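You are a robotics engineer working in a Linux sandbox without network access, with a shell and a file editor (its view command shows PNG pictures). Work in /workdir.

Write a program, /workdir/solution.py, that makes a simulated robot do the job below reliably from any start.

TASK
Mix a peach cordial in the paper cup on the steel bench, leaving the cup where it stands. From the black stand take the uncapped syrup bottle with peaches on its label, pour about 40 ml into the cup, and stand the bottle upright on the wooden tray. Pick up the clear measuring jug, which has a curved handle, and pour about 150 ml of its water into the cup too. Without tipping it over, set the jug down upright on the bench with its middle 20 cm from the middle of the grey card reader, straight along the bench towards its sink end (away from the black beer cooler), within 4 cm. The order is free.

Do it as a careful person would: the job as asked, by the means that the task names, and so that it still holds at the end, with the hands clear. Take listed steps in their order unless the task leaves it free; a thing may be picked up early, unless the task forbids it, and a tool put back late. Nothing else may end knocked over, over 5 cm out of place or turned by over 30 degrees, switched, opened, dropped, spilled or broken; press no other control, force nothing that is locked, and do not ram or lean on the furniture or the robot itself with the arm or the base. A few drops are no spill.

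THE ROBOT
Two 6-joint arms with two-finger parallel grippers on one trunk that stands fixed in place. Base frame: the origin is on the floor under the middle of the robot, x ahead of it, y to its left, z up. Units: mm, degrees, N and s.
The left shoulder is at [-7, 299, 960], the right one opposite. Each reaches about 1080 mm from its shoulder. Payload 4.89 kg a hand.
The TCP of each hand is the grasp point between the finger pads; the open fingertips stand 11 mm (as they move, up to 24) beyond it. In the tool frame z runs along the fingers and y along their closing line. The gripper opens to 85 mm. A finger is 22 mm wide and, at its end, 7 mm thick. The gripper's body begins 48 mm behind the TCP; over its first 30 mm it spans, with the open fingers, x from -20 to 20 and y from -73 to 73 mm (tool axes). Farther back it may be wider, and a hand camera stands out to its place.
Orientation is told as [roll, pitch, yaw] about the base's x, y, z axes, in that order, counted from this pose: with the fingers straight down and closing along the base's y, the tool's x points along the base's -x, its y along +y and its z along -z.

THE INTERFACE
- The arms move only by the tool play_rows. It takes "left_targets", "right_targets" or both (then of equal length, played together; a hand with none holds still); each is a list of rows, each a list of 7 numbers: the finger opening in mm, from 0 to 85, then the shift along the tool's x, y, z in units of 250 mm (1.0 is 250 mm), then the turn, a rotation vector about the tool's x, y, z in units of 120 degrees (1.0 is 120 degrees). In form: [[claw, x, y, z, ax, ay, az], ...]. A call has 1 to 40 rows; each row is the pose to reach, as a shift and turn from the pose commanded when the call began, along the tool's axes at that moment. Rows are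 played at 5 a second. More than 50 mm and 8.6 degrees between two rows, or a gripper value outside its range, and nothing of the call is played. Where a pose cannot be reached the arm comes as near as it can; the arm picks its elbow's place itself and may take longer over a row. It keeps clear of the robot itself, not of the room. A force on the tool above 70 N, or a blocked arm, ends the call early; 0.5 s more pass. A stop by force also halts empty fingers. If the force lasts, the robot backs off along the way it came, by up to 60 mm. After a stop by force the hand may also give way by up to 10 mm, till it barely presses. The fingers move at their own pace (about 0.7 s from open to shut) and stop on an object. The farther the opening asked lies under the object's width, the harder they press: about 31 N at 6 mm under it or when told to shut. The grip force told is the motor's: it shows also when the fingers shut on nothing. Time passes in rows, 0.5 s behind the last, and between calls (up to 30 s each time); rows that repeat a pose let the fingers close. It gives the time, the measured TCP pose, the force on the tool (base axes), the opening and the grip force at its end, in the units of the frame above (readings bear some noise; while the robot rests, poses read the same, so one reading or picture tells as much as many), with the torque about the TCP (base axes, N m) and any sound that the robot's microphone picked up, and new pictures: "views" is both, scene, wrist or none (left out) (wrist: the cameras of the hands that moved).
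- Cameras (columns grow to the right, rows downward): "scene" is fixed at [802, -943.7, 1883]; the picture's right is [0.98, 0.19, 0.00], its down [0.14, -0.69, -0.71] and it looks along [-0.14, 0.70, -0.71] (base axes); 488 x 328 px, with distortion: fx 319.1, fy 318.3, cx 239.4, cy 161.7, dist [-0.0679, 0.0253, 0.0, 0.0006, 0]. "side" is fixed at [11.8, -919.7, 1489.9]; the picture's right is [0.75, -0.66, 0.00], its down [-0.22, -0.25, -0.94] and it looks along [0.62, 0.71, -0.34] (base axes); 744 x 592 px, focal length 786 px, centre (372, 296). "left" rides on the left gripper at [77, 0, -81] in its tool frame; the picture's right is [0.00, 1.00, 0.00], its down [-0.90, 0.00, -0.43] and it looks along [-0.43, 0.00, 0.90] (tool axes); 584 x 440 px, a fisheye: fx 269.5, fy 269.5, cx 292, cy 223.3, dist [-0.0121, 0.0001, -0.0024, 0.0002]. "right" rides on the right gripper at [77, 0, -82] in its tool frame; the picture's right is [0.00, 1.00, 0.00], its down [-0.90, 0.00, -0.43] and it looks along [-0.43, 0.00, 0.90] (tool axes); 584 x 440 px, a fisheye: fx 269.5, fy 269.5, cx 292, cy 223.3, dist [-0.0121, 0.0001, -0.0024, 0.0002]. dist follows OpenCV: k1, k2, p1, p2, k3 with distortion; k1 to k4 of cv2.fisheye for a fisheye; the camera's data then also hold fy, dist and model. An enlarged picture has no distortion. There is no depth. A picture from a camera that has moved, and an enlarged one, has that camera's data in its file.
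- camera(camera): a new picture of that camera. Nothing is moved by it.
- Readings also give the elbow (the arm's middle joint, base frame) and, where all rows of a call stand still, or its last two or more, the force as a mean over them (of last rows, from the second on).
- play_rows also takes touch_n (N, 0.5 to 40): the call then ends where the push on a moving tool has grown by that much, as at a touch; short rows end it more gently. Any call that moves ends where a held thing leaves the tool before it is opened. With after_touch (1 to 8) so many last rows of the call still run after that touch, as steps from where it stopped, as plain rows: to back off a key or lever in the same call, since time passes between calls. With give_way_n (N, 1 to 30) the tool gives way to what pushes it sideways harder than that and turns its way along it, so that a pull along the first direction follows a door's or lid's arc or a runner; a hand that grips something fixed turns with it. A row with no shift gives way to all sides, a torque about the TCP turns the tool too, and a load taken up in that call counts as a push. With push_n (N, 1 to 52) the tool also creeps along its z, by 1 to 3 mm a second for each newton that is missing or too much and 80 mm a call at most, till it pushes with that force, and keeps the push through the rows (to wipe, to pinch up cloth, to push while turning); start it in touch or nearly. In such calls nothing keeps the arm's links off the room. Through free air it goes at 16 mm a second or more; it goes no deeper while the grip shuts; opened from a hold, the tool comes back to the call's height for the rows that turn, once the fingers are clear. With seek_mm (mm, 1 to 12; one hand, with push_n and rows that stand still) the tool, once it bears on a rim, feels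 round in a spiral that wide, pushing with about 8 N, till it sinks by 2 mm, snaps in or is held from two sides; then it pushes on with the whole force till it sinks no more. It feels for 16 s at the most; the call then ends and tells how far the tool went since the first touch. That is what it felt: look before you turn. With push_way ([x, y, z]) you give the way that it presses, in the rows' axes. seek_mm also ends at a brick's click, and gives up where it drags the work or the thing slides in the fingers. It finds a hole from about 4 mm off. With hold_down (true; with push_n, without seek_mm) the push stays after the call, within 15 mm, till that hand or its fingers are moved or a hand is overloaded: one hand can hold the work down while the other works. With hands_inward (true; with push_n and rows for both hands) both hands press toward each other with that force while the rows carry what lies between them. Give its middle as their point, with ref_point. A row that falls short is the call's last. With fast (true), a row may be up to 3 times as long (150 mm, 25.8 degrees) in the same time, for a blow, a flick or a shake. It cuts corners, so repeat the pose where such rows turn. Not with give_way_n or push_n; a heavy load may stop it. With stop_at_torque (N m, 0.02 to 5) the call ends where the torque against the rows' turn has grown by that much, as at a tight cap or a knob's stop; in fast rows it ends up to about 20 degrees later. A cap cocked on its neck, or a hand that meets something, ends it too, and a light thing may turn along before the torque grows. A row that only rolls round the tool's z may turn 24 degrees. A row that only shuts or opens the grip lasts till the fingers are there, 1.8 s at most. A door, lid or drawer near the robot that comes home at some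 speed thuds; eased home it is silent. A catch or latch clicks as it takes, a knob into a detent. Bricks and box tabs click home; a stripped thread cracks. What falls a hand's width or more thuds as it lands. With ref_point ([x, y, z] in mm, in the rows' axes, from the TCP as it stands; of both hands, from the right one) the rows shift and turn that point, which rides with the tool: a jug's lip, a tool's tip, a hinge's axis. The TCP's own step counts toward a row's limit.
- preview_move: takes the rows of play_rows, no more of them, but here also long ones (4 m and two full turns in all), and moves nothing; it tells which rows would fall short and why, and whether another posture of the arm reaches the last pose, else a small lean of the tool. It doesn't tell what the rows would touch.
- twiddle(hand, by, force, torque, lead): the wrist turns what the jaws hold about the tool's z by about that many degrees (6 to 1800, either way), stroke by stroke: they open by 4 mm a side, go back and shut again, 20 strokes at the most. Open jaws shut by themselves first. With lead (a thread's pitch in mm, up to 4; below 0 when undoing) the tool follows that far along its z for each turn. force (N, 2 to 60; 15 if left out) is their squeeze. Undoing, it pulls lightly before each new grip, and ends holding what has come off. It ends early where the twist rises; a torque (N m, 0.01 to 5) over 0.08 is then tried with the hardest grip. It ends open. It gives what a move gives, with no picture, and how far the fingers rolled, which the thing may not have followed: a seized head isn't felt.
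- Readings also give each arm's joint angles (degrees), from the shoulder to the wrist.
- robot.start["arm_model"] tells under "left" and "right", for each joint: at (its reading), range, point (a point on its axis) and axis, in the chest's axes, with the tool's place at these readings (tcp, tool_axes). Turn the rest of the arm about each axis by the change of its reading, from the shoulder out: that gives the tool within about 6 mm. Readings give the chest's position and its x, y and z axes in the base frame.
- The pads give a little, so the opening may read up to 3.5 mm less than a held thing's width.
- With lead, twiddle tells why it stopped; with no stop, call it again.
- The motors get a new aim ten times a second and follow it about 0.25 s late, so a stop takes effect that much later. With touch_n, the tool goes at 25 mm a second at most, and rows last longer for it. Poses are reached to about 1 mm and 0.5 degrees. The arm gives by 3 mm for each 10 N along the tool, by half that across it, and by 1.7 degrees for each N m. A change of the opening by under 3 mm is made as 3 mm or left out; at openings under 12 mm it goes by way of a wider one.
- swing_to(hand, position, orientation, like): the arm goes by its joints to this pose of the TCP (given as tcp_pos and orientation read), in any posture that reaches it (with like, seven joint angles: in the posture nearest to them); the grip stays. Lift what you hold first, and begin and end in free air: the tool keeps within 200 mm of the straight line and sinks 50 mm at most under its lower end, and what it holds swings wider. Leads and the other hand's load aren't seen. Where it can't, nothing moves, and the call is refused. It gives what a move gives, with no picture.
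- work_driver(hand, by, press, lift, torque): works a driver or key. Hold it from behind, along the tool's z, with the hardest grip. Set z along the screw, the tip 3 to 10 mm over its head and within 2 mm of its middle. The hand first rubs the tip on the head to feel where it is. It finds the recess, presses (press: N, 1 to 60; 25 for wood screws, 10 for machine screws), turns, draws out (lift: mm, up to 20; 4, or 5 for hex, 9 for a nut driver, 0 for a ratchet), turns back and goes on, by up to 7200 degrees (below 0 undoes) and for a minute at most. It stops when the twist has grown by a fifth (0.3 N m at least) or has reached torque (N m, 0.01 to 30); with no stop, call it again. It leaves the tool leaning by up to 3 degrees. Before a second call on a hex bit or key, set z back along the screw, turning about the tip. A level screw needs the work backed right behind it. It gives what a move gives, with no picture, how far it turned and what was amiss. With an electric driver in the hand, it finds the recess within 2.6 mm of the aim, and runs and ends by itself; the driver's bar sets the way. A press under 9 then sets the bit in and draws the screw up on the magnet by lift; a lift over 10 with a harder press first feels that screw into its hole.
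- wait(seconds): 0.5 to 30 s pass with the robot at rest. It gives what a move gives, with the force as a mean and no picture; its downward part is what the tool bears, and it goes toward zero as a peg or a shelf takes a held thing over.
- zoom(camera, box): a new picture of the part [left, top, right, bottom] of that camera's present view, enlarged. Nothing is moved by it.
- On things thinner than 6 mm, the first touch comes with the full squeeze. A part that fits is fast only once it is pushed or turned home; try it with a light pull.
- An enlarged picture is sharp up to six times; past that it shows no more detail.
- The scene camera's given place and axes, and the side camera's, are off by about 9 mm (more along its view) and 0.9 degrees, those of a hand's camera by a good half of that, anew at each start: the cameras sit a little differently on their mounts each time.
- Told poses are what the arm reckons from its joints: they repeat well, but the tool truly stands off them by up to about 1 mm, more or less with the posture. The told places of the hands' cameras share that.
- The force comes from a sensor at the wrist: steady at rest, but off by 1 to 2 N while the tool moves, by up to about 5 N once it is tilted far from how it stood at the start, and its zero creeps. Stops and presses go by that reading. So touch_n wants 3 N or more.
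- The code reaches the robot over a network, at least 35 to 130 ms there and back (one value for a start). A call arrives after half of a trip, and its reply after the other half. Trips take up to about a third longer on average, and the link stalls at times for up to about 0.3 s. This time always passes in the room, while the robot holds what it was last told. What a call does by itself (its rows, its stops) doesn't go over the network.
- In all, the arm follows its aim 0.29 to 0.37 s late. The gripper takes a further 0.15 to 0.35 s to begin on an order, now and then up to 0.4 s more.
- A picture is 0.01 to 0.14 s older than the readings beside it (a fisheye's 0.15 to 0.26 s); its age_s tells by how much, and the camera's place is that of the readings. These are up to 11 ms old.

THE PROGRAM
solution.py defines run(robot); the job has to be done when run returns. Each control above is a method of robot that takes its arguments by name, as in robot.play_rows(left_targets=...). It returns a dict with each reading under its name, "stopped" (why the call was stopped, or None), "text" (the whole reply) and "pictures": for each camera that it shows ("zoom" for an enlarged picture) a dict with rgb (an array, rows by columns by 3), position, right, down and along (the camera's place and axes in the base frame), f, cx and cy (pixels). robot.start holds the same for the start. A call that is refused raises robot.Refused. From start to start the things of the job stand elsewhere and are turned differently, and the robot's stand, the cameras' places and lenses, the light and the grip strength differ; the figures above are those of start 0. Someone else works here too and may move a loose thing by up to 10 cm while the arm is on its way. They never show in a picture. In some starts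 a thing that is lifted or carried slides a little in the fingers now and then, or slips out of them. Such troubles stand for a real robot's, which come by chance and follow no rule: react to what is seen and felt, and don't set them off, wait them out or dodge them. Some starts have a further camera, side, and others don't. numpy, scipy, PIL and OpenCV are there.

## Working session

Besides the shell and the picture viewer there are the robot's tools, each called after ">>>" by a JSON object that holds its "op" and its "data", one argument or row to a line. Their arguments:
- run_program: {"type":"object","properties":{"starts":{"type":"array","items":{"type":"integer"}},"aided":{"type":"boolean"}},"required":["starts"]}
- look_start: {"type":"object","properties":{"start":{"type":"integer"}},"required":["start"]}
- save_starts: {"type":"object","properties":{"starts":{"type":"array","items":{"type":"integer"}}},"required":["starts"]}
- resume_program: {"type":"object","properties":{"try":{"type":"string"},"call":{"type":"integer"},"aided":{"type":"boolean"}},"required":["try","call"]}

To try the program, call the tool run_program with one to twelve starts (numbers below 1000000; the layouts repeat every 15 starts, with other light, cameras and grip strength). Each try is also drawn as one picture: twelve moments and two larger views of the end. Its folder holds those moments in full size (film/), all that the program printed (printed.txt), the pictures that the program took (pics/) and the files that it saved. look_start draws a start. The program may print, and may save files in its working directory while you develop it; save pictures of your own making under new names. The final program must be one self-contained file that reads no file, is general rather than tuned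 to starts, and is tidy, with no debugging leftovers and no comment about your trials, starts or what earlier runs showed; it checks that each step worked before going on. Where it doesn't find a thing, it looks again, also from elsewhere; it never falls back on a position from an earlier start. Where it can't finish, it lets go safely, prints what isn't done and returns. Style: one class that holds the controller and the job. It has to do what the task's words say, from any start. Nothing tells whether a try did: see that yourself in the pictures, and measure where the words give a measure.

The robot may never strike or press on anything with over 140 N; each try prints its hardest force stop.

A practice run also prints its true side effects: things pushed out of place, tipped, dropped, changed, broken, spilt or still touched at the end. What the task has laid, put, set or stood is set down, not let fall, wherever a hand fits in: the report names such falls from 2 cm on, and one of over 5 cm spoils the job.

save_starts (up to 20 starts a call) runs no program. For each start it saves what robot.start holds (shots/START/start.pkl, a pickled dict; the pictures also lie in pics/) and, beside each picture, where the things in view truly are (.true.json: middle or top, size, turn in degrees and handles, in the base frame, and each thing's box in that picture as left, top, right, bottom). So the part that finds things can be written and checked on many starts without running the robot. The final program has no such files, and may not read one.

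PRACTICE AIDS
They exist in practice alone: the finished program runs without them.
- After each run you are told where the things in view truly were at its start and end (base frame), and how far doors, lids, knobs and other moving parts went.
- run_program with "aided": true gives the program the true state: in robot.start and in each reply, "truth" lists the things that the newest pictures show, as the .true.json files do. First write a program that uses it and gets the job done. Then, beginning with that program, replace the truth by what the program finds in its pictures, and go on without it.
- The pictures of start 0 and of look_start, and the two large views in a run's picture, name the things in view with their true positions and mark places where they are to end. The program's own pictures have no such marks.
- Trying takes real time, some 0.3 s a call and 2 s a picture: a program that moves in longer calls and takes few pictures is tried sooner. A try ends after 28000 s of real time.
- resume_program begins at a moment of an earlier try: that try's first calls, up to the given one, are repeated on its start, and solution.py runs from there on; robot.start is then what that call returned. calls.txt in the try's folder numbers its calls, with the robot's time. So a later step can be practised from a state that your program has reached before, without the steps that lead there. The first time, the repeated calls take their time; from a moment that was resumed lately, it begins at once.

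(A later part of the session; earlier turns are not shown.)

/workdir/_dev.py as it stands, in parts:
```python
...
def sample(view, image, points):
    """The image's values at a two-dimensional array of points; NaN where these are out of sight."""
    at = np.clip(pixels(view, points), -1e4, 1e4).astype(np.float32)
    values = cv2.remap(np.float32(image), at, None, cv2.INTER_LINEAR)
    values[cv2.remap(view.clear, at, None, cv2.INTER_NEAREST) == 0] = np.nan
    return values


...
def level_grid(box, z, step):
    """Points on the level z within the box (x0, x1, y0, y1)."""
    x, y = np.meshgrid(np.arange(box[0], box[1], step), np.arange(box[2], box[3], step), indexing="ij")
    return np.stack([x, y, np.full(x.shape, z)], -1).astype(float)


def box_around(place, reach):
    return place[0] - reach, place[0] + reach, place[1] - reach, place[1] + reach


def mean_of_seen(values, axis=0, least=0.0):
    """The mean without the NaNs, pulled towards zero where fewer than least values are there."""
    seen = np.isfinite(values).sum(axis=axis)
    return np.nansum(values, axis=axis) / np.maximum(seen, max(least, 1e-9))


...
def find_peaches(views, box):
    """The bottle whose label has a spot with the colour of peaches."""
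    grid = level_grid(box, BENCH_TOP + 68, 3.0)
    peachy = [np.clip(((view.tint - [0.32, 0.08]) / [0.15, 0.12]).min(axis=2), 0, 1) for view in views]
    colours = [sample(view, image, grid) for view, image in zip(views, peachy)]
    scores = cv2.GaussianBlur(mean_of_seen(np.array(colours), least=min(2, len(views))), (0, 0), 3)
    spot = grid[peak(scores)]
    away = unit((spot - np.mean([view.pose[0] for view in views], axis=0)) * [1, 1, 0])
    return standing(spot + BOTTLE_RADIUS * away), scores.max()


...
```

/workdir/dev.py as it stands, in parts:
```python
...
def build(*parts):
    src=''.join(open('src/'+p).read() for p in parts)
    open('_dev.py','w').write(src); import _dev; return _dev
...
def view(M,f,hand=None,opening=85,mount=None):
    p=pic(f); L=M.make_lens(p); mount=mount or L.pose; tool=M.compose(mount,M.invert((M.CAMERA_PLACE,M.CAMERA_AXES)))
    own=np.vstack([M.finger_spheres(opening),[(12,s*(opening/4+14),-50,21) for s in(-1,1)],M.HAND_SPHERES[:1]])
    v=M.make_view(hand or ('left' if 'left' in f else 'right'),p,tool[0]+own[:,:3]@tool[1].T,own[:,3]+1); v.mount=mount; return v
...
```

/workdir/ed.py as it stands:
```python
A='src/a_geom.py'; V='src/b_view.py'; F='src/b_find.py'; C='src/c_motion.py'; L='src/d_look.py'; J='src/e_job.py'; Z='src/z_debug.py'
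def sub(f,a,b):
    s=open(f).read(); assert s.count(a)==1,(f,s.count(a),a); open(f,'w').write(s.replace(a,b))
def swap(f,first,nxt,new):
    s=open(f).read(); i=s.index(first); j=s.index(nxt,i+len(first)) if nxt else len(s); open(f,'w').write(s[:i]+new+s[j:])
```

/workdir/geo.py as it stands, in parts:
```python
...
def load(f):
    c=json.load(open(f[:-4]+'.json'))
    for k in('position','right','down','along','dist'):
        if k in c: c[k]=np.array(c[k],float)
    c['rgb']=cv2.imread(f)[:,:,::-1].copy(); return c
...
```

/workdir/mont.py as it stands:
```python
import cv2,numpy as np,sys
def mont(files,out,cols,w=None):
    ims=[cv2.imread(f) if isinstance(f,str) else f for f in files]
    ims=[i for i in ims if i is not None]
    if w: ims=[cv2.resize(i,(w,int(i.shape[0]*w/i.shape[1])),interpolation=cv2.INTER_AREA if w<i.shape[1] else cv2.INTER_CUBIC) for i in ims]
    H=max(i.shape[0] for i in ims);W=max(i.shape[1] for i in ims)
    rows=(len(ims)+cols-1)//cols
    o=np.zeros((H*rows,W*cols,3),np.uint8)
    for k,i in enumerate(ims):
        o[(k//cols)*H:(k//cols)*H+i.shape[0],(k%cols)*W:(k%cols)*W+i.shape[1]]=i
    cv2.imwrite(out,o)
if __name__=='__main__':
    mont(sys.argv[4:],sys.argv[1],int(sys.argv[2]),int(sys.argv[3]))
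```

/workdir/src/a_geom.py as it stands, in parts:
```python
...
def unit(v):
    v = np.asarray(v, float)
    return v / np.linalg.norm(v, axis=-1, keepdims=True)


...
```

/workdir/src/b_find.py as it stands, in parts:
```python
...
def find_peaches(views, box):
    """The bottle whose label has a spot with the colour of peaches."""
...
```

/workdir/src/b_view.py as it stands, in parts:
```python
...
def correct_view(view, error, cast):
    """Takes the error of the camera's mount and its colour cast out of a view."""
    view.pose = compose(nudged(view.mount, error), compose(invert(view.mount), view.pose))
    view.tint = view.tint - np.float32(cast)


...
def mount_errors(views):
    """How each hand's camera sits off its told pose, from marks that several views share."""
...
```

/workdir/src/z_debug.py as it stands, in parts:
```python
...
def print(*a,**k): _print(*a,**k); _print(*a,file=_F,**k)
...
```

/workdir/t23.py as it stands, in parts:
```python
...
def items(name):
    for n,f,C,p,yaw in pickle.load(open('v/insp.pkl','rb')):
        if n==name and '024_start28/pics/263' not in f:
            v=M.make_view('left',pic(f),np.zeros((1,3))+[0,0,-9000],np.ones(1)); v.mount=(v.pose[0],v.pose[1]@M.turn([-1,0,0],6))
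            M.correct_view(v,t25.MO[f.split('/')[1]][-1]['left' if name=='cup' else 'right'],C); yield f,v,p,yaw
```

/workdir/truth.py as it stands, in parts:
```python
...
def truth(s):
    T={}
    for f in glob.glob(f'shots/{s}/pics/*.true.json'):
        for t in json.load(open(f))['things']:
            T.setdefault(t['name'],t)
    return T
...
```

View /workdir/v/a.png

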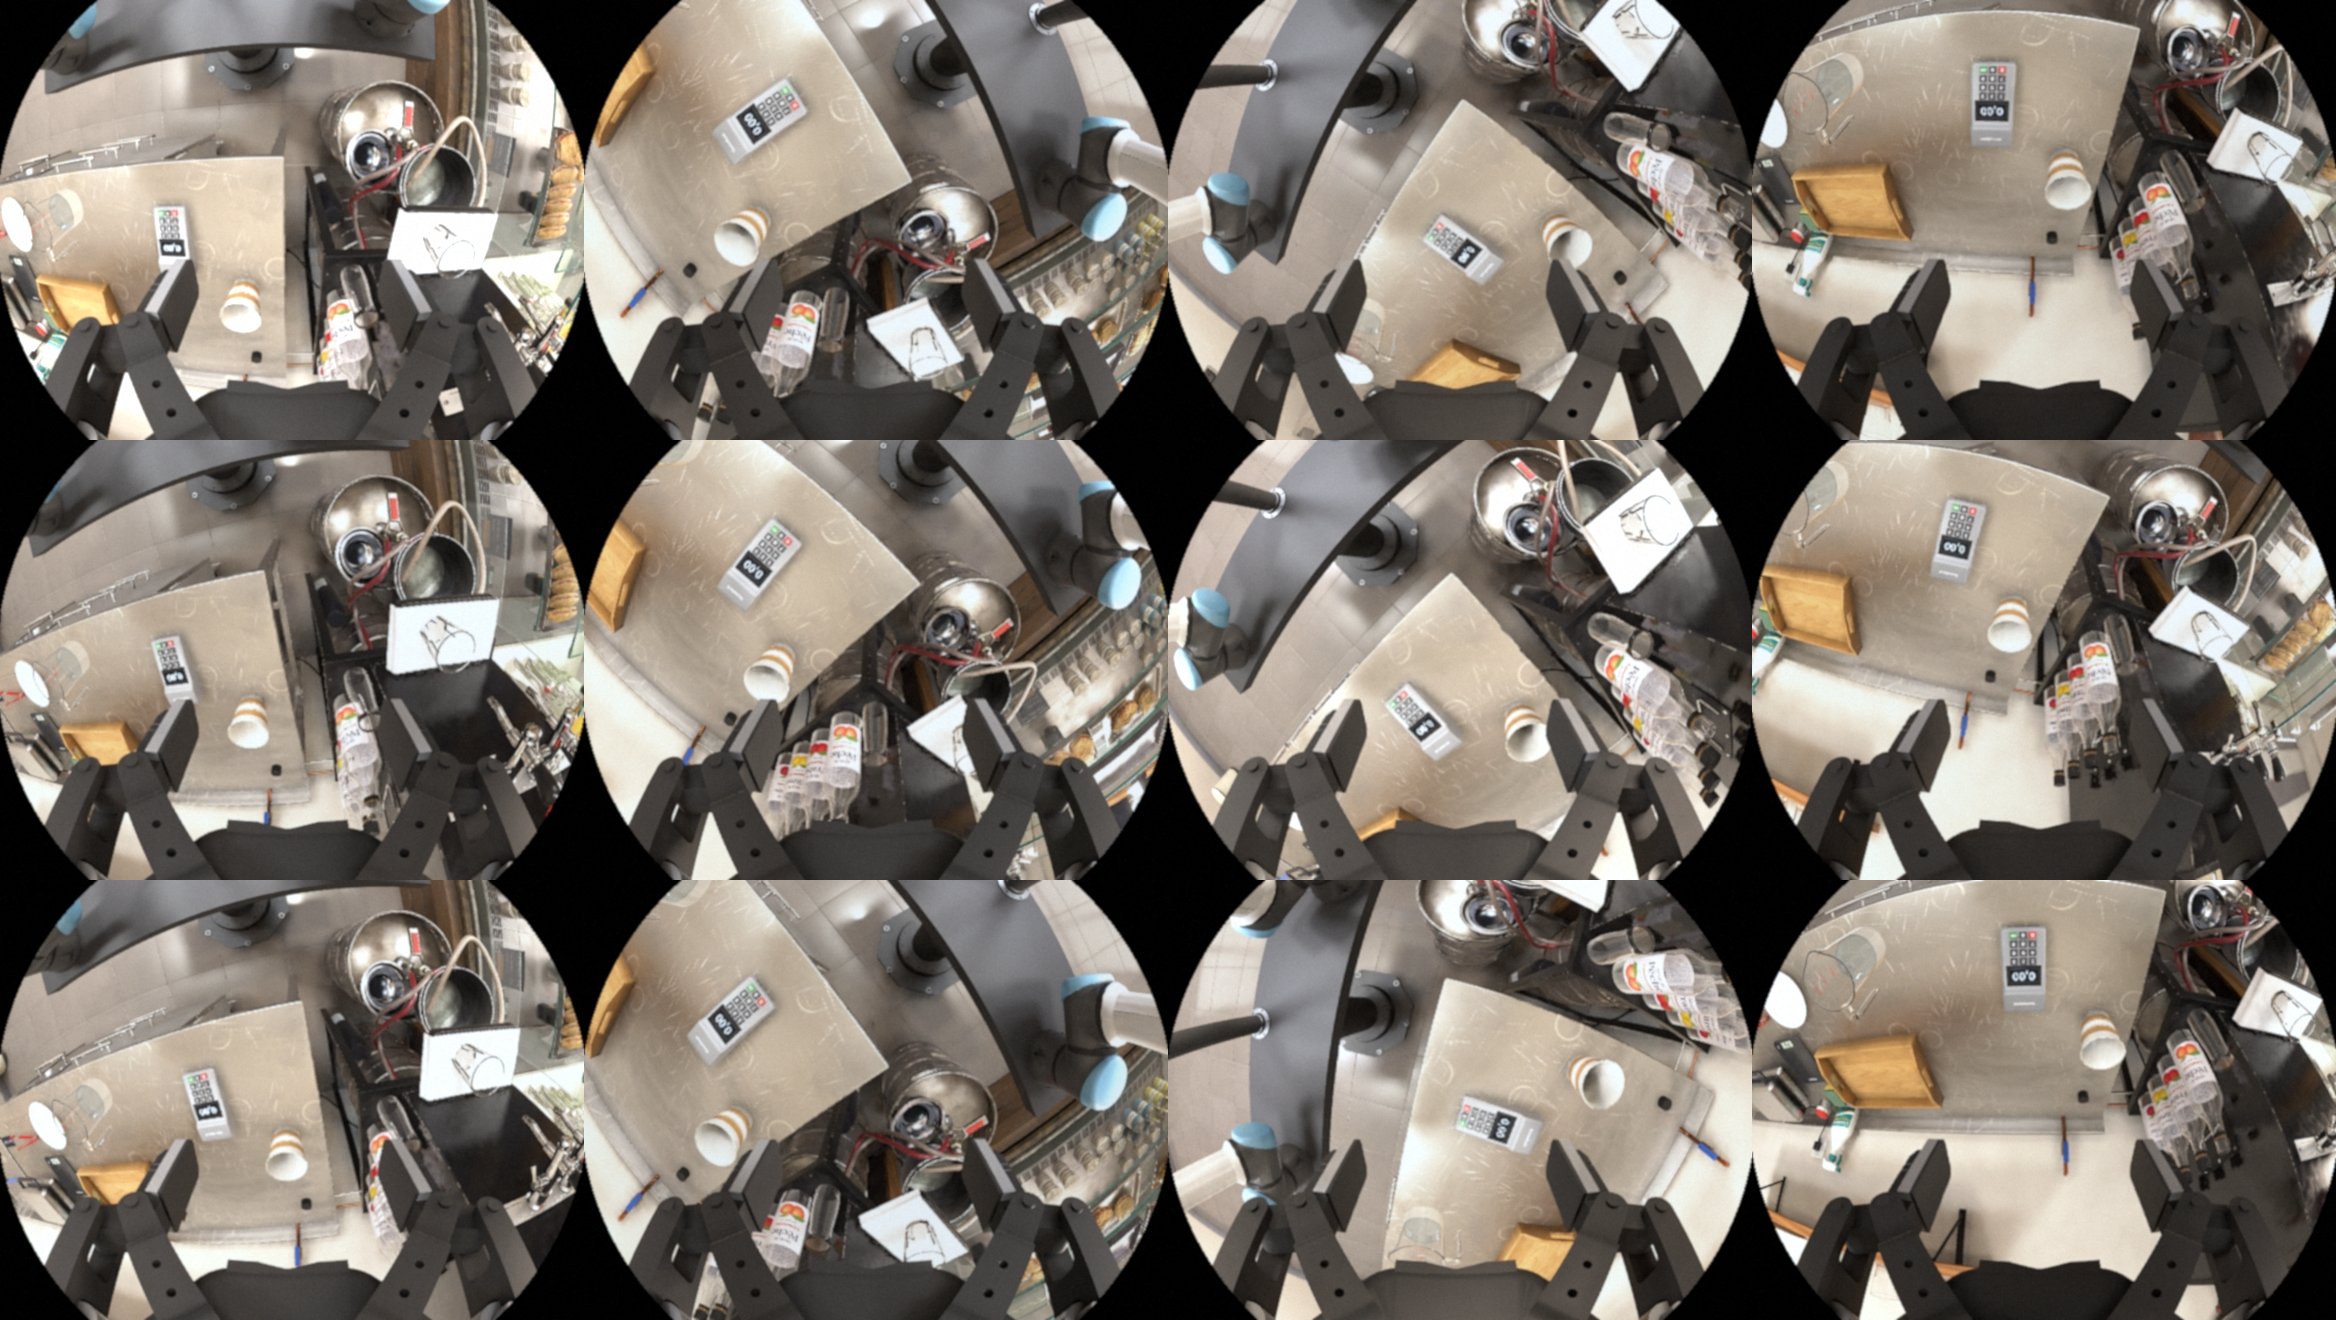

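```bash
cd /workdir && ls -d runs/*/ | wc -l; ls runs | cut -c1-3 | uniq -c | tr '\n' ' '; cat truth.py | head -20; cat > t41.py <<'E'
from dev import *
from truth import *
M=build('a_geom.py','b_view.py','b_find.py')
def survey_views(run):
    fs=sorted(f for f in glob.glob(f'runs/{run}/pics/*_[lr]*.png') if '/000_' not in f)[:8]
    V=[view(M,f) for f in fs]
    if [v.hand for v in V]!=['left']*4+['right']*4: return None
    f=f'v/cal_{run}.pkl'
    if not os.path.exists(f): pickle.dump(M.mount_errors(V),open(f,'wb'))
    E=pickle.load(open(f,'rb'))
    C={h:np.median(np.vstack([v.tint[v.clear>0] for v in V if v.hand==h]),0) for h in E}
    for v in V: M.correct_view(v,E[v.hand],C[v.hand])
    return V,C
def runs():
    seen={}
    for r in sorted(os.listdir('runs')):
        if int(r[:3])>=18 and len(glob.glob(f'runs/{r}/pics/*_[lr]*.png'))>10: seen[int(r.split('start')[1])]=r
    return seen
if __name__=='__main__':
  for s,r in sorted(runs().items()):
    got=survey_views(r)
    if not got: continue
    V,C=got; T=truth(s%15); b=T['steel work bench']['top']; x,y=b[0]-360,b[1]+750
    pose,sc=M.find_peaches(V[:4],(x+200,x+700,y-60,y+260))
    print(s,r,f'{sc:.2f}',(pose[0]-T['peach syrup bottle']['centre'])[:2],C['left'].round(2)*100,flush=True)
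E
timeout 560 python t41.py
```

```text
114
      1 002       1 003       1 004       1 005       1 006       1 007       1 008       1 009       1 010       8 011       1 012       1 013       1 014       1 015       1 016       6 017       1 018       1 019       8 020      12 021       1 022       1 023      12 024      12 025       2 026      12 027       6 028       3 029       3 030       2 031      10 032 import json,glob,pickle,sys
def truth(s):
    T={}
    for f in glob.glob(f'shots/{s}/pics/*.true.json'):
        for t in json.load(open(f))['things']:
            T.setdefault(t['name'],t)
    return T
def start(s): return pickle.load(open(f'shots/{s}/start.pkl','rb'))
if __name__=='__main__':
  for s in range(20):
    S=start(s)
    print('==',s,list(S['pictures']),S['left_tcp_pos'],S['left_orientation'],S['right_tcp_pos'],S['right_orientation'],S['chest position'],S['pictures']['scene']['position'],S['pictures']['scene']['rgb'].shape,S['pictures']['scene']['f'],S['pictures']['left']['rgb'].shape,S['pictures']['left']['f'])
    for n,t in truth(s).items():
        print('   ',n,{k:v for k,v in t.items() if k not in('name','box')})
2 020_start2 0.59 [ 0.7 -4. ] [10. 14.]
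4 026_start4 0.62 [ 7.5 -5.8] [11. 14.]
6 020_start6 0.59 [ 6.4 -5.8] [ 7. 10.]
7 020_start7 0.55 [ 3.1 -5.4] [ 8. 14.]
8 020_start8 0.45 [ 3.1 -3.9] [ 8. 11.]
9 020_start9 0.64 [ 4.6 -2.9] [11. 11.]
10 026_start10 0.54 [-1.2  3.4] [ 9. 11.]
13 020_start13 0.64 [2.3 0.2] [11. 12.]
15 021_start15 0.57 [ 4.4 -5.5] [6. 5.]
16 024_start16 0.62 [ 4.2 -2.4] [10.  9.]
17 021_start17 0.62 [0.2 2.5] [11. 10.]
18 021_start18 0.49 [-0.5 -0. ] [3. 4.]
19 024_start19 0.46 [ 4.5 -2.7] [14. 14.]
20 021_start20 0.64 [7.3 0.5] [6. 7.]
21 021_start21 0.58 [ 6.3 -5.8] [10. 12.]
22 024_start22 0.55 [ 6.4 -6. ] [11. 11.]
23 024_start23 0.52 [ 2.6 -0.2] [ 8. 13.]
24 024_start24 0.55 [ 1.6 -8.9] [10. 11.]
25 024_start25 0.54 [-1.5  3.6] [11. 10.]
26 024_start26 0.66 [ 4.7 -6. ] [ 9. 12.]
27 021_start27 0.48 [ 6.5 -9. ] [ 9. 12.]
28 024_start28 0.64 [2.3 0.2] [8. 6.]
29 021_start29 0.67 [0.6 2.1] [6. 9.]
30 024_start30 0.40 [ 4.4 -5.6] [13. 16.]
32 024_start32 0.69 [3.6 5.1] [14. 14.]
34 024_start34 0.45 [ 4.5 -5.7] [10.  9.]
35 024_start35 0.55 [ 1.5 -5.7] [12. 11.]
38 021_start38 0.57 [ 6.  -0.7] [10. 12.]
100 027_start100 0.53 [-4.4  3.5] [12. 13.]
101 025_start101 0.62 [ 4.2 -2.3] [8. 5.]
102 025_start102 0.56 [ 6.5 -9.1] [6. 4.]
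103 025_start103 0.51 [-0.7  0.2] [10. 10.]
104 025_start104 0.59 [ 0.5 -0.8] [ 9. 11.]
105 025_start105 0.63 [ 4.3 -2.5] [10.  9.]
106 025_start106 0.61 [ 4.5 -2.8] [15. 12.]
107 025_start107 0.70 [ 0.4 -0.7] [6. 6.]
108 027_start108 0.66 [ 2.4 -2.9] [7. 9.]
109 025_start109 0.60 [ 4.7 -6.1] [5. 2.]
110 025_start110 0.57 [ 4.4 -2.6] [10. 11.]
111 025_start111 0.55 [ 6.4 -8.9] [ 9. 11.]
112 027_start112 0.56 [ 6.4 -5.8] [5. 9.]
113 027_start113 0.58 [ 2.9 -0.5] [5. 5.]
114 027_start114 0.58 [ 4.4 -5.6] [2. 5.]
115 027_start115 0.53 [-4.2  0.4] [ 9. 11.]
116 027_start116 0.59 [ 4.3 -2.5] [11.  8.]
117 031_start117 0.52 [ 6.2 -5.5] [12.  9.]
118 027_start118 0.55 [-0.8 -2.7] [ 8. 12.]
119 027_start119 0.58 [0.9 1.8] [11.  8.]
120 027_start120 0.65 [ 4.6 -5.9] [8. 9.]
121 027_start121 0.64 [ 4.6 -2.9] [4. 9.]
122 031_start122 0.65 [0.5 5.2] [5. 4.]
123 028_start123 0.67 [2.2 0.3] [9. 7.]
124 028_start124 0.57 [ 4.6 -5.9] [5. 6.]
125 028_start125 0.58 [ 4.3 -5.4] [11. 12.]
126 028_start126 0.52 [ 9.5 -6.2] [10.  7.]
127 030_start127 0.58 [ 6.6 -6.3] [ 9. 11.]
128 032_start128 0.49 [ 2.8 -3.4] [7. 5.]
129 032_start129 0.66 [ 4.7 -3. ] [6. 9.]
130 032_start130 0.54 [-4.3  3.5] [9. 6.]
131 032_start131 0.57 [ 7.7 -6. ] [6. 7.]
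132 032_start132 0.24 [ 3.3 -8.7] [6. 7.]
133 032_start133 0.62 [-0.7  0.2] [12. 15.]
134 032_start134 0.61 [3.8 1.9] [7. 1.]
135 032_start135 0.62 [ 4.5 -5.7] [ 8. 12.]
136 032_start136 0.64 [ 7.8 -3.2] [6. 7.]
137 032_start137 0.66 [3.5 2.2] [10. 14.]
```

```bash
cd /workdir && cat > t42.py <<'E'
from t41 import *
from mont import mont
ims=[]
R=runs()
for s in (132,30,34,128,32,107):
    V,C=survey_views(R[s]); T=truth(s%15); b=T['steel work bench']['top']; x,y=b[0]-360,b[1]+750
    g=M.level_grid((x+200,x+700,y-60,y+260),968,1.5)
    for v in V[:4]:
        im=np.dstack([M.sample(v,v.rgb[...,i],g) for i in range(3)]); ims.append(np.uint8(np.nan_to_num(im))[...,::-1].copy())
    pose,sc=M.find_peaches(V[:4],(x+200,x+700,y-60,y+260))
    away=M.unit((pose[0]-np.mean([v.pose[0] for v in V[:4]],0))*[1,1,0]); spot=pose[0]-38*away
    gg=M.level_grid(M.box_around(spot,9),968,3)
    print(s,[ (np.nanmedian(M.sample(v,v.tint,gg).reshape(-1,2),0)*100).round().tolist() for v in V[:4]],[np.nanmedian(np.dstack([M.sample(v,v.rgb[...,i],gg) for i in range(3)]).reshape(-1,3),0).round().tolist() for v in V[:4]])
mont(ims,'v/a.png',8)
E
python t42.py 2>&1 | grep -v -i warn
```

```text
  print(s,[ (np.nanmedian(M.sample(v,v.tint,gg).reshape(-1,2),0)*100).round().tolist() for v in V[:4]],[np.nanmedian(np.dstack([M.sample(v,v.rgb[...,i],gg) for i in range(3)]).reshape(-1,3),0).round().tolist() for v in V[:4]])
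132 [[24.0, 18.0], [42.0, 22.0], [36.0, 17.0], [47.0, 27.0]] [[249.0, 179.0, 137.0], [235.0, 139.0, 103.0], [226.0, 141.0, 106.0], [222.0, 124.0, 87.0]]
30 [[49.0, 27.0], [40.0, 23.0], [34.0, 23.0], [56.0, 33.0]] [[228.0, 115.0, 73.0], [246.0, 136.0, 91.0], [250.0, 148.0, 99.0], [234.0, 109.0, 64.0]]
34 [[44.0, 29.0], [46.0, 31.0], [40.0, 25.0], [54.0, 32.0]] [[250.0, 134.0, 92.0], [251.0, 133.0, 89.0], [250.0, 142.0, 98.0], [250.0, 125.0, 80.0]]
128 [[50.0, 27.0], [50.0, 29.0], [39.0, 24.0], [58.0, 31.0]] [[242.0, 127.0, 90.0], [251.0, 132.0, 95.0], [249.0, 151.0, 108.0], [213.0, 104.0, 71.0]]
32 [[nan, nan], [59.0, 32.0], [57.0, 32.0], [59.0, 30.0]] [[nan, nan, nan], [191.0, 86.0, 50.0], [204.0, 94.0, 56.0], [202.0, 91.0, 56.0]]
107 [[nan, nan], [57.0, 31.0], [57.0, 31.0], [58.0, 32.0]] [[nan, nan, nan], [201.0, 103.0, 67.0], [205.0, 100.0, 68.0], [205.0, 102.0, 68.0]]
```

View /workdir/v/a.png

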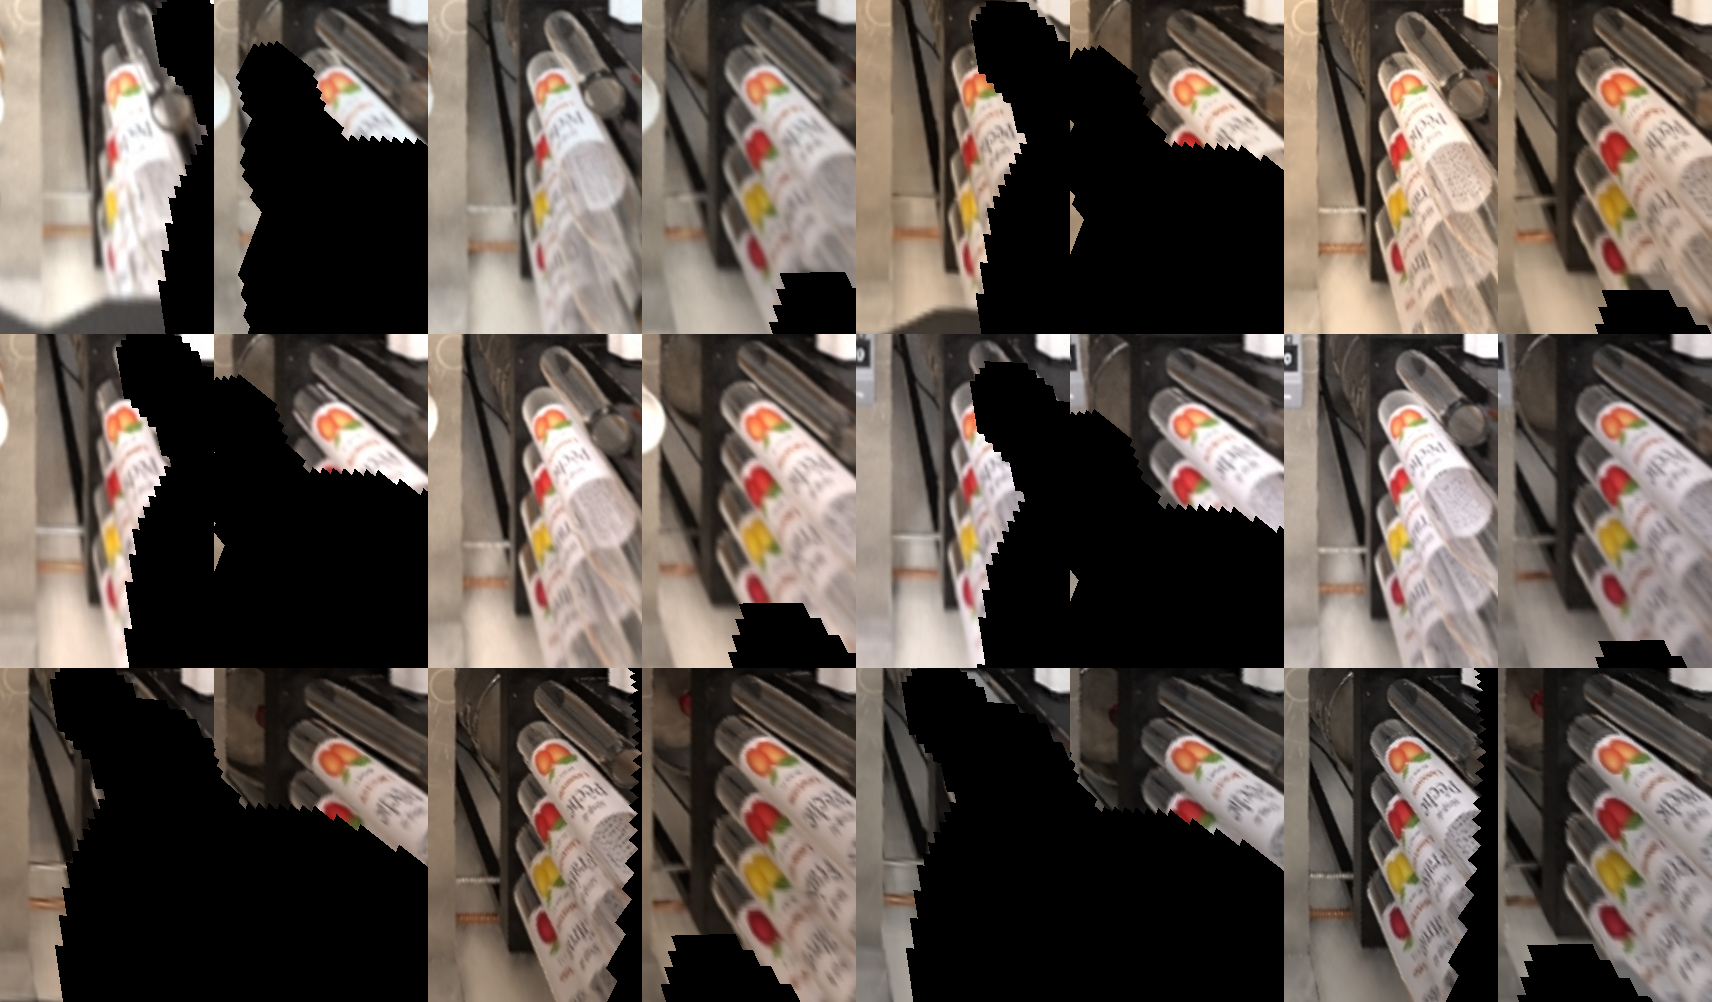

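```bash
cd /workdir && cat > t43.py <<'E'
from t41 import *
import itertools
D=[]
f='v/peach.pkl'
if not os.path.exists(f):
  for s,r in sorted(runs().items()):
    got=survey_views(r)
    if not got: continue
    V,C=got; T=truth(s%15); b=T['steel work bench']['top']; x,y=b[0]-360,b[1]+750
    g=M.level_grid((x+200,x+700,y-60,y+260),968,3.0)
    D.append((s,np.array([M.sample(v,v.tint,g) for v in V[:4]]),np.linalg.norm(g[...,:2]-T['peach syrup bottle']['centre'][:2],axis=-1)<65))
  pickle.dump(D,open(f,'wb'))
D=pickle.load(open(f,'rb'))
def ev(name,fn):
    a=[];b=[]
    for s,t,near in D:
        sc=cv2.GaussianBlur(M.mean_of_seen(fn(t),least=2),(0,0),3)
        a.append(sc[near].max()); b.append(sc[~near].max())
    a=np.array(a);b=np.array(b)
    print(name,'true min',np.sort(a)[:3].round(2)*100,'med',np.median(a).round(2),'false max',np.sort(b)[-3:].round(2)*100,'min ratio',(a/b).min().round(1))
ev('old',lambda t:np.clip(((t-[0.32,0.08])/[0.15,0.12]).min(axis=-1),0,1))
for lo,w,hue,half in itertools.product((0.2,0.25,0.3),(0.15,),(25,28),(16,20)):
    ev((lo,w,hue,half),lambda t:np.clip(np.minimum((np.hypot(t[...,0],t[...,1])-lo)/w,(half-np.abs(np.degrees(np.arctan2(t[...,1],t[...,0]))-hue))/8),0,1))
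E
python t43.py
```

```text
old true min [24. 40. 44.] med 0.59 false max [19. 19. 19.] min ratio 3.1
(0.2, 0.15, 25, 16) true min [43. 48. 51.] med 0.58 false max [17. 18. 19.] min ratio 3.4
(0.2, 0.15, 25, 20) true min [53. 58. 61.] med 0.68 false max [24. 25. 26.] min ratio 2.9
(0.2, 0.15, 28, 16) true min [47. 52. 54.] med 0.61 false max [15. 16. 17.] min ratio 4.0
(0.2, 0.15, 28, 20) true min [55. 62. 64.] med 0.72 false max [21. 22. 23.] min ratio 3.4
(0.25, 0.15, 25, 16) true min [41. 47. 50.] med 0.57 false max [17. 18. 18.] min ratio 3.4
(0.25, 0.15, 25, 20) true min [49. 56. 60.] med 0.68 false max [24. 24. 26.] min ratio 2.9
(0.25, 0.15, 28, 16) true min [44. 51. 54.] med 0.61 false max [15. 15. 16.] min ratio 4.1
(0.25, 0.15, 28, 20) true min [51. 61. 63.] med 0.71 false max [20. 22. 23.] min ratio 3.4
(0.3, 0.15, 25, 16) true min [37. 45. 49.] med 0.57 false max [16. 17. 18.] min ratio 3.5
(0.3, 0.15, 25, 20) true min [43. 54. 56.] med 0.66 false max [23. 23. 25.] min ratio 2.9
(0.3, 0.15, 28, 16) true min [39. 50. 52.] med 0.6 false max [15. 15. 16.] min ratio 4.1
(0.3, 0.15, 28, 20) true min [44. 59. 59.] med 0.7 false max [20. 21. 22.] min ratio 3.4
```

```bash
cd /workdir && python - <<'E'
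from ed import *
sub(F,'''    peachy = [np.clip(((view.tint - [0.32, 0.08]) / [0.15, 0.12]).min(axis=2), 0, 1) for view in views]
    colours = [sample(view, image, grid) for view, image in zip(views, peachy)]
    scores = cv2.GaussianBlur(mean_of_seen(np.array(colours), least=min(2, len(views))), (0, 0), 3)
''','''    colours = np.array([sample(view, view.tint, grid) for view in views]) @ [1, 1j]
    peachy = np.minimum((np.abs(colours) - 0.22) / 0.15, 2 - np.abs(np.angle(colours, deg=True) - 28) / 8)
    scores = cv2.GaussianBlur(mean_of_seen(np.clip(peachy, 0, 1), least=min(2, len(views))), (0, 0), 3)
''')
E
timeout 560 python t41.py | awk '{printf "%s:%s%s%s%s ", $1,$3,$4,$5,$6}' | sed 's/\[[0-9 ]*\. / /g' | fold -w 200; echo; cat src/z_debug.py; for f in x_exp x_exp2 x_grip x_survey x_rim x_prev; do echo "## $f"; head -12 src/$f.py; done
```

```text
2:0.61[-2.4-3.9] 4:0.65[7.5-5.8] 6:0.61[9.5-9.1] 7:0.59[6.3-8.7] 8:0.55[3.1-3.9] 9:0.64[7.7-3. 10:0.57[-1.36.5][ 13:0.65[2.30.2] 15:0.63[4.4-5.5] 16:0.63[7.4-5.7] 17:0.65[3.42.4] 18:0.54[-0.5-0.] 19:0
.59[4.5-2.7] 20:0.64[10.5-2.8] 21:0.61[9.5-9.1] 22:0.59[9.5-6.1] 23:0.59[2.6-0.2] 24:0.59[4.7-9. 25:0.57[-1.53.6] 26:0.66[4.7-6. 27:0.56[9.5-9.1] 28:0.65[2.30.2] 29:0.66[0.62.1] 30:0.56[4.4-5.6] 32:0.
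70[3.65.1] 34:0.51[4.5-5.7] 35:0.59[1.5-5.7] 38:0.60[6.-0.7] 100:0.55[-4.43.5] 101:0.63[7.4-5.6] 102:0.59[6.5-9.1] 103:0.59[-0.70.2] 104:0.61[0.5-0.8] 105:0.64[7.5-5.8] 106:0.63[4.5-2.8] 107:0.69[0.4-
0.7] 108:0.67[5.5-3. 109:0.64[4.7-6.1] 110:0.62[4.4-2.6] 111:0.59[9.5-9. 112:0.58[9.5-9.1] 113:0.60[2.9-0.5] 114:0.61[4.3-2.4] 115:0.55[-4.43.5][ 116:0.61[7.4-2.6] 117:0.56[9.3-5.6] 118:0.60[-0.8-2.7]
[ 119:0.60[4.1-1.4] 120:0.65[7.7-6. 121:0.64[4.6-2.9] 122:0.68[3.65.1] 123:0.67[2.20.3] 124:0.60[7.7-6. 125:0.59[4.3-5.4] 126:0.56[9.5-6.2] 127:0.60[9.8-9.7] 128:0.58[2.8-3.4] 129:0.65[4.7-3. 130:0.55
[-4.33.5] 131:0.62[10.8-6.1] 132:0.46[3.3-8.7] 133:0.67[2.40.1] 134:0.62[3.81.9] 135:0.64[4.5-5.7] 136:0.65[7.8-3.2] 137:0.69[3.52.2] 


import time as _time
np.set_printoptions(precision=1,suppress=True,linewidth=200,legacy='1.25')
_N={'peach syrup bottle':'bottle','paper cup':'cup','serving tray':'tray','measuring jug':'jug'}
_T={}
def _tp(t):
    p=np.array(t.get('centre') or t['top'],float)
    if t['name']=='measuring jug': p=p-14.7*heading(t['yaw'])
    return p
_F=open('log.txt','w',buffering=1); _print=print
def print(*a,**k): _print(*a,**k); _print(*a,file=_F,**k)
def _say(s,*a):
    loud=a[0] in('STOP','SOUND') or (a[0]=='MOVED' and np.linalg.norm(a[2]-a[4])>8) or (a[0]=='IN HAND' and abs(a[2][2])>16) or (a[0]=='see' and a[-1] and float(a[2])<0.15)
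    _print(f"[{s.state['clock']:.0f}]",*a,file=_F)
    if loud: _print(f"[{s.state['clock']:.0f}]",*a)
def _wrap(name,after=None,before=None):
    f=getattr(Cordial,name)
    def g(s,*a,**k):
        if before: before(s,*a,**k)
        r=f(s,*a,**k)
        if after: after(s,r,*a,**k)
        return r
    g.__name__=name; setattr(Cordial,name,g)
def _note(s,r,reply):
    if reply.get('stopped') and 'as much as was asked' not in reply['stopped']: _say(s,'STOP',reply['stopped'][:150],[s.pose(h)[0] for h in OTHER],[s.width(h) for h in OTHER])
    if 'ound' in reply.get('text',''): _say(s,'SOUND',[l for l in reply['text'].split('\n') if 'sound' in l.lower()])
    for t in reply.get('truth') or []:
        n=_N.get(t['name'])
        if not n: continue
        held=[h for h in s.held if s.held[h].thing==n]
        if held:
            P=s.load_pose(held[0]); c=compose(P,(np.array([0,0,158.]) if n=='bottle' else np.array([14.7,0,72.]),np.eye(3)))[0]
            d=(np.array(t['centre'])-c)@P[1]; k='slid'+n
            if np.linalg.norm(d-_T.get(k,np.zeros(3)))>4: _say(s,'IN HAND',n,d,'tilt',t['tilt'],'told',round(math.degrees(math.acos(min(1,P[1][2,2])))),'z',round(P[0][2]-900),'w',s.width(held[0])); _T[k]=d
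        else:
            _T.pop('slid'+n,None)
            if n in _T and (np.linalg.norm(_tp(t)-_tp(_T[n]))>2.5 or abs(t.get('tilt',0)-_T[n].get('tilt',0))>2):
                _say(s,'MOVED',n,_tp(_T[n]),'->',_tp(t),'yaw',_T[n]['yaw'],t['yaw'],'tilt',t.get('tilt'),'tcp dist',[round(np.linalg.norm(s.pose(h)[0]-_tp(_T[n]))) for h in OTHER])
        _T[n]=t
_wrap('note',_note)
def _acc(s,r,name,pose,score,least):
    e=''
    if pose is not None:
        e=f"{pose[0][:2]} {bearing(pose[1][:,0]):.0f}"
        if name in _T: e+=f" err {(pose[0]-_tp(_T[name]))[:2]}"+(f" {wrap(bearing(pose[1][:,0])-_T[name]['yaw']):.0f}" if name in('jug','tray') else '')
    if not r or score<0.6 or (name in _T and np.linalg.norm((pose[0]-_tp(_T[name]))[:2])>(8 if name=='tray' or s.state['clock']<45 else 3.5)): _say(s,'see',name,f'{score:.2f}',e,'' if r else 'REJECTED')
_wrap('accept',_acc)
_wrap('pick',lambda s,r,g:_say(s,'picked',g[0].thing,g[0].hand,'w',s.width(g[0].hand),'N',round(s.held[g[0].hand].weight,1)))
_wrap('release',None,lambda s,h:_say(s,'release',h,s.load_pose(h)[0] if h in s.held else '',s.width(h)))
_wrap('bring_to_cup',lambda s,r:_say(s,'way',s.pouring.way,s.pouring.spin))
_cl=cup_level; _L={}
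def cup_level(*a):
    r=_cl(*a); _L['r']=r; return r
_wrap('read_cup',lambda s,r:_print(f" {_L['t']:.1f}:{'-' if r is None else round(r)}({_L['r'][1]*100:.0f})",end='',file=_F))
_wrap('tilt_to',None,lambda s,t:_L.update(t=t))
_W=[]
_wrap('check_load',lambda s,r,h,l=0:_W.append(f'{r:.1f}/{-s.held[h].slip[2]:.0f}'))
_wrap('track',lambda s,r,h:r and _say(s,'SLID',s.held[h].thing,s.held[h].slip[[2,4]]))
def _car(s,r,h,p): _say(s,'carried',*_W); _W.clear()
_wrap('carry',_car,lambda *a:_W.clear())
_wrap('play',lambda s,r,h,p,*a,**k:r and len(p)<=8 and h in s.held and k.get('touch_n') and _say(s,'touch',s.state[h+'_ft_force'],'z',round(s.load_pose(h)[0][2]-900)))
_wrap('sip',lambda s,*a:_print(file=_F))
_wrap('stop_pouring',lambda s,*a:_print(file=_F))
_wrap('survey',lambda s,r:_say(s,'room',s.room[0],round(bearing(s.room[1][:,0]),1),'cpu',round(_time.process_time())))
_wrap('run',lambda s,r:_say(s,'end cpu',round(_time.process_time())))
## x_exp

    def setup(self):
        np.set_printoptions(precision=1,suppress=True,linewidth=200)
        T={t['name']:t for t in self.robot.start['truth']}
        b=T['steel work bench']['top']; self.room=(np.array([b[0]-340,b[1]+730,0.]),np.eye(3))
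        self.things['cup']=standing(T['paper cup']['centre'])
        self.things['bottle']=standing(T['peach syrup bottle']['centre'])
        j=T['measuring jug']; self.things['jug']=standing(np.array(j['centre'])-13.5*heading(j['yaw']),j['yaw'])
        self.things['tray']=standing(T['serving tray']['top'],T['serving tray']['yaw'])
        self.things['reader']=standing([698,-88],0)
    def has_hold(self,h): return True
    def pic(self,cam,half=None):
## x_exp2

    def setup(self):
        np.set_printoptions(precision=1,suppress=True,linewidth=200)
        T={t['name']:t for t in self.robot.start['truth']}
        b=T['steel work bench']['top']; self.room=(np.array([b[0]-340,b[1]+730,0.]),np.eye(3))
        self.things['cup']=standing(T['paper cup']['centre'])
        self.things['bottle']=standing(T['peach syrup bottle']['centre'])
        j=T['measuring jug']; self.things['jug']=standing(np.array(j['centre'])-13.5*heading(j['yaw']),j['yaw'])
        self.things['tray']=standing(T['serving tray']['top'],T['serving tray']['yaw'])
        self.things['reader']=standing([698,-88],0)
    def has_hold(self,h): return True
    def pic(self,cam,half=None):
## x_grip

def run(robot):
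    c = Cordial.__new__(Cordial)
    robot.start.setdefault("pictures", {})
    for h in OTHER:
        robot.start["pictures"][h] = robot.camera(camera=h)["pictures"][h]
    c.__init__(robot)
    c.room = (np.array([411., 237, 0]), np.eye(3))
    np.set_printoptions(precision=1, suppress=True, legacy='1.25')
    def tr(tag):
        r = c.note(robot.camera(camera="right"))
        t = [t for t in r["truth"] if t["name"] == "peach syrup bottle"][0]
## x_survey

    def setup(self):
        np.set_printoptions(precision=1,suppress=True,linewidth=200)
        self.room=(np.array([250.,140,0.]),np.eye(3))
    def has_hold(self,h): return True
    def down(self,x,y,z,yaw=0,lean=0): return np.array([x,y,z],float), turn(UP,yaw)@turn([0,-1,0],lean)@FINGERS_DOWN
    def survey(self):
        for h in OTHER:
            p,R=self.pose(h)
            back=(np.array([min(p[0],300),p[1],max(p[2],1300)]),R)
            self.follow(h,line((p,R),back,35)+line(back,self.down(300,250*MIRROR[h][1]*-1,1330),35))
        V={'left':[(380,200,1330,0,0),(440,90,1300,60,0),(450,120,1330,-55,0),(470,20,1340,5,25)],
## x_rim

def _run(s):
    s.get_ready(); s.survey()
    for k in range(2):
        grips=JUG_GRIPS[4:]
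        ch=[(c+(0 if np.linalg.norm(p[0]-s.things['jug'][0])>100 else 50),p) for c,p in s.spare_places('jug',HANDLE_GRIPS)]
        s.fetch(grips,grips,lambda g:[p for _,p in s.spots(g,ch)],0)
        print('held',s.width('right'),s.held['right'].weight,s.held['right'].seen_off,s.held['right'].slip)
        s.robot.camera(camera='scene')
        s.put('right',ch)
        print('put',s.things['jug'][0],bearing(s.things['jug'][1][:,0]))
        s.inspect('right','jug')
## x_prev


def run(robot):
    import re, pickle
    np.set_printoptions(precision=1,suppress=True,linewidth=200)
    c = Cordial(robot)
    c.get_ready()
    out = []
    for w in (1, -1):
        if c.wrist("right") != w: c.turn_wrist_over("right")
        origin = invert(c.pose("right"))
        for q4 in (-45, 0, 45, 90, 135, 180, 225):
```

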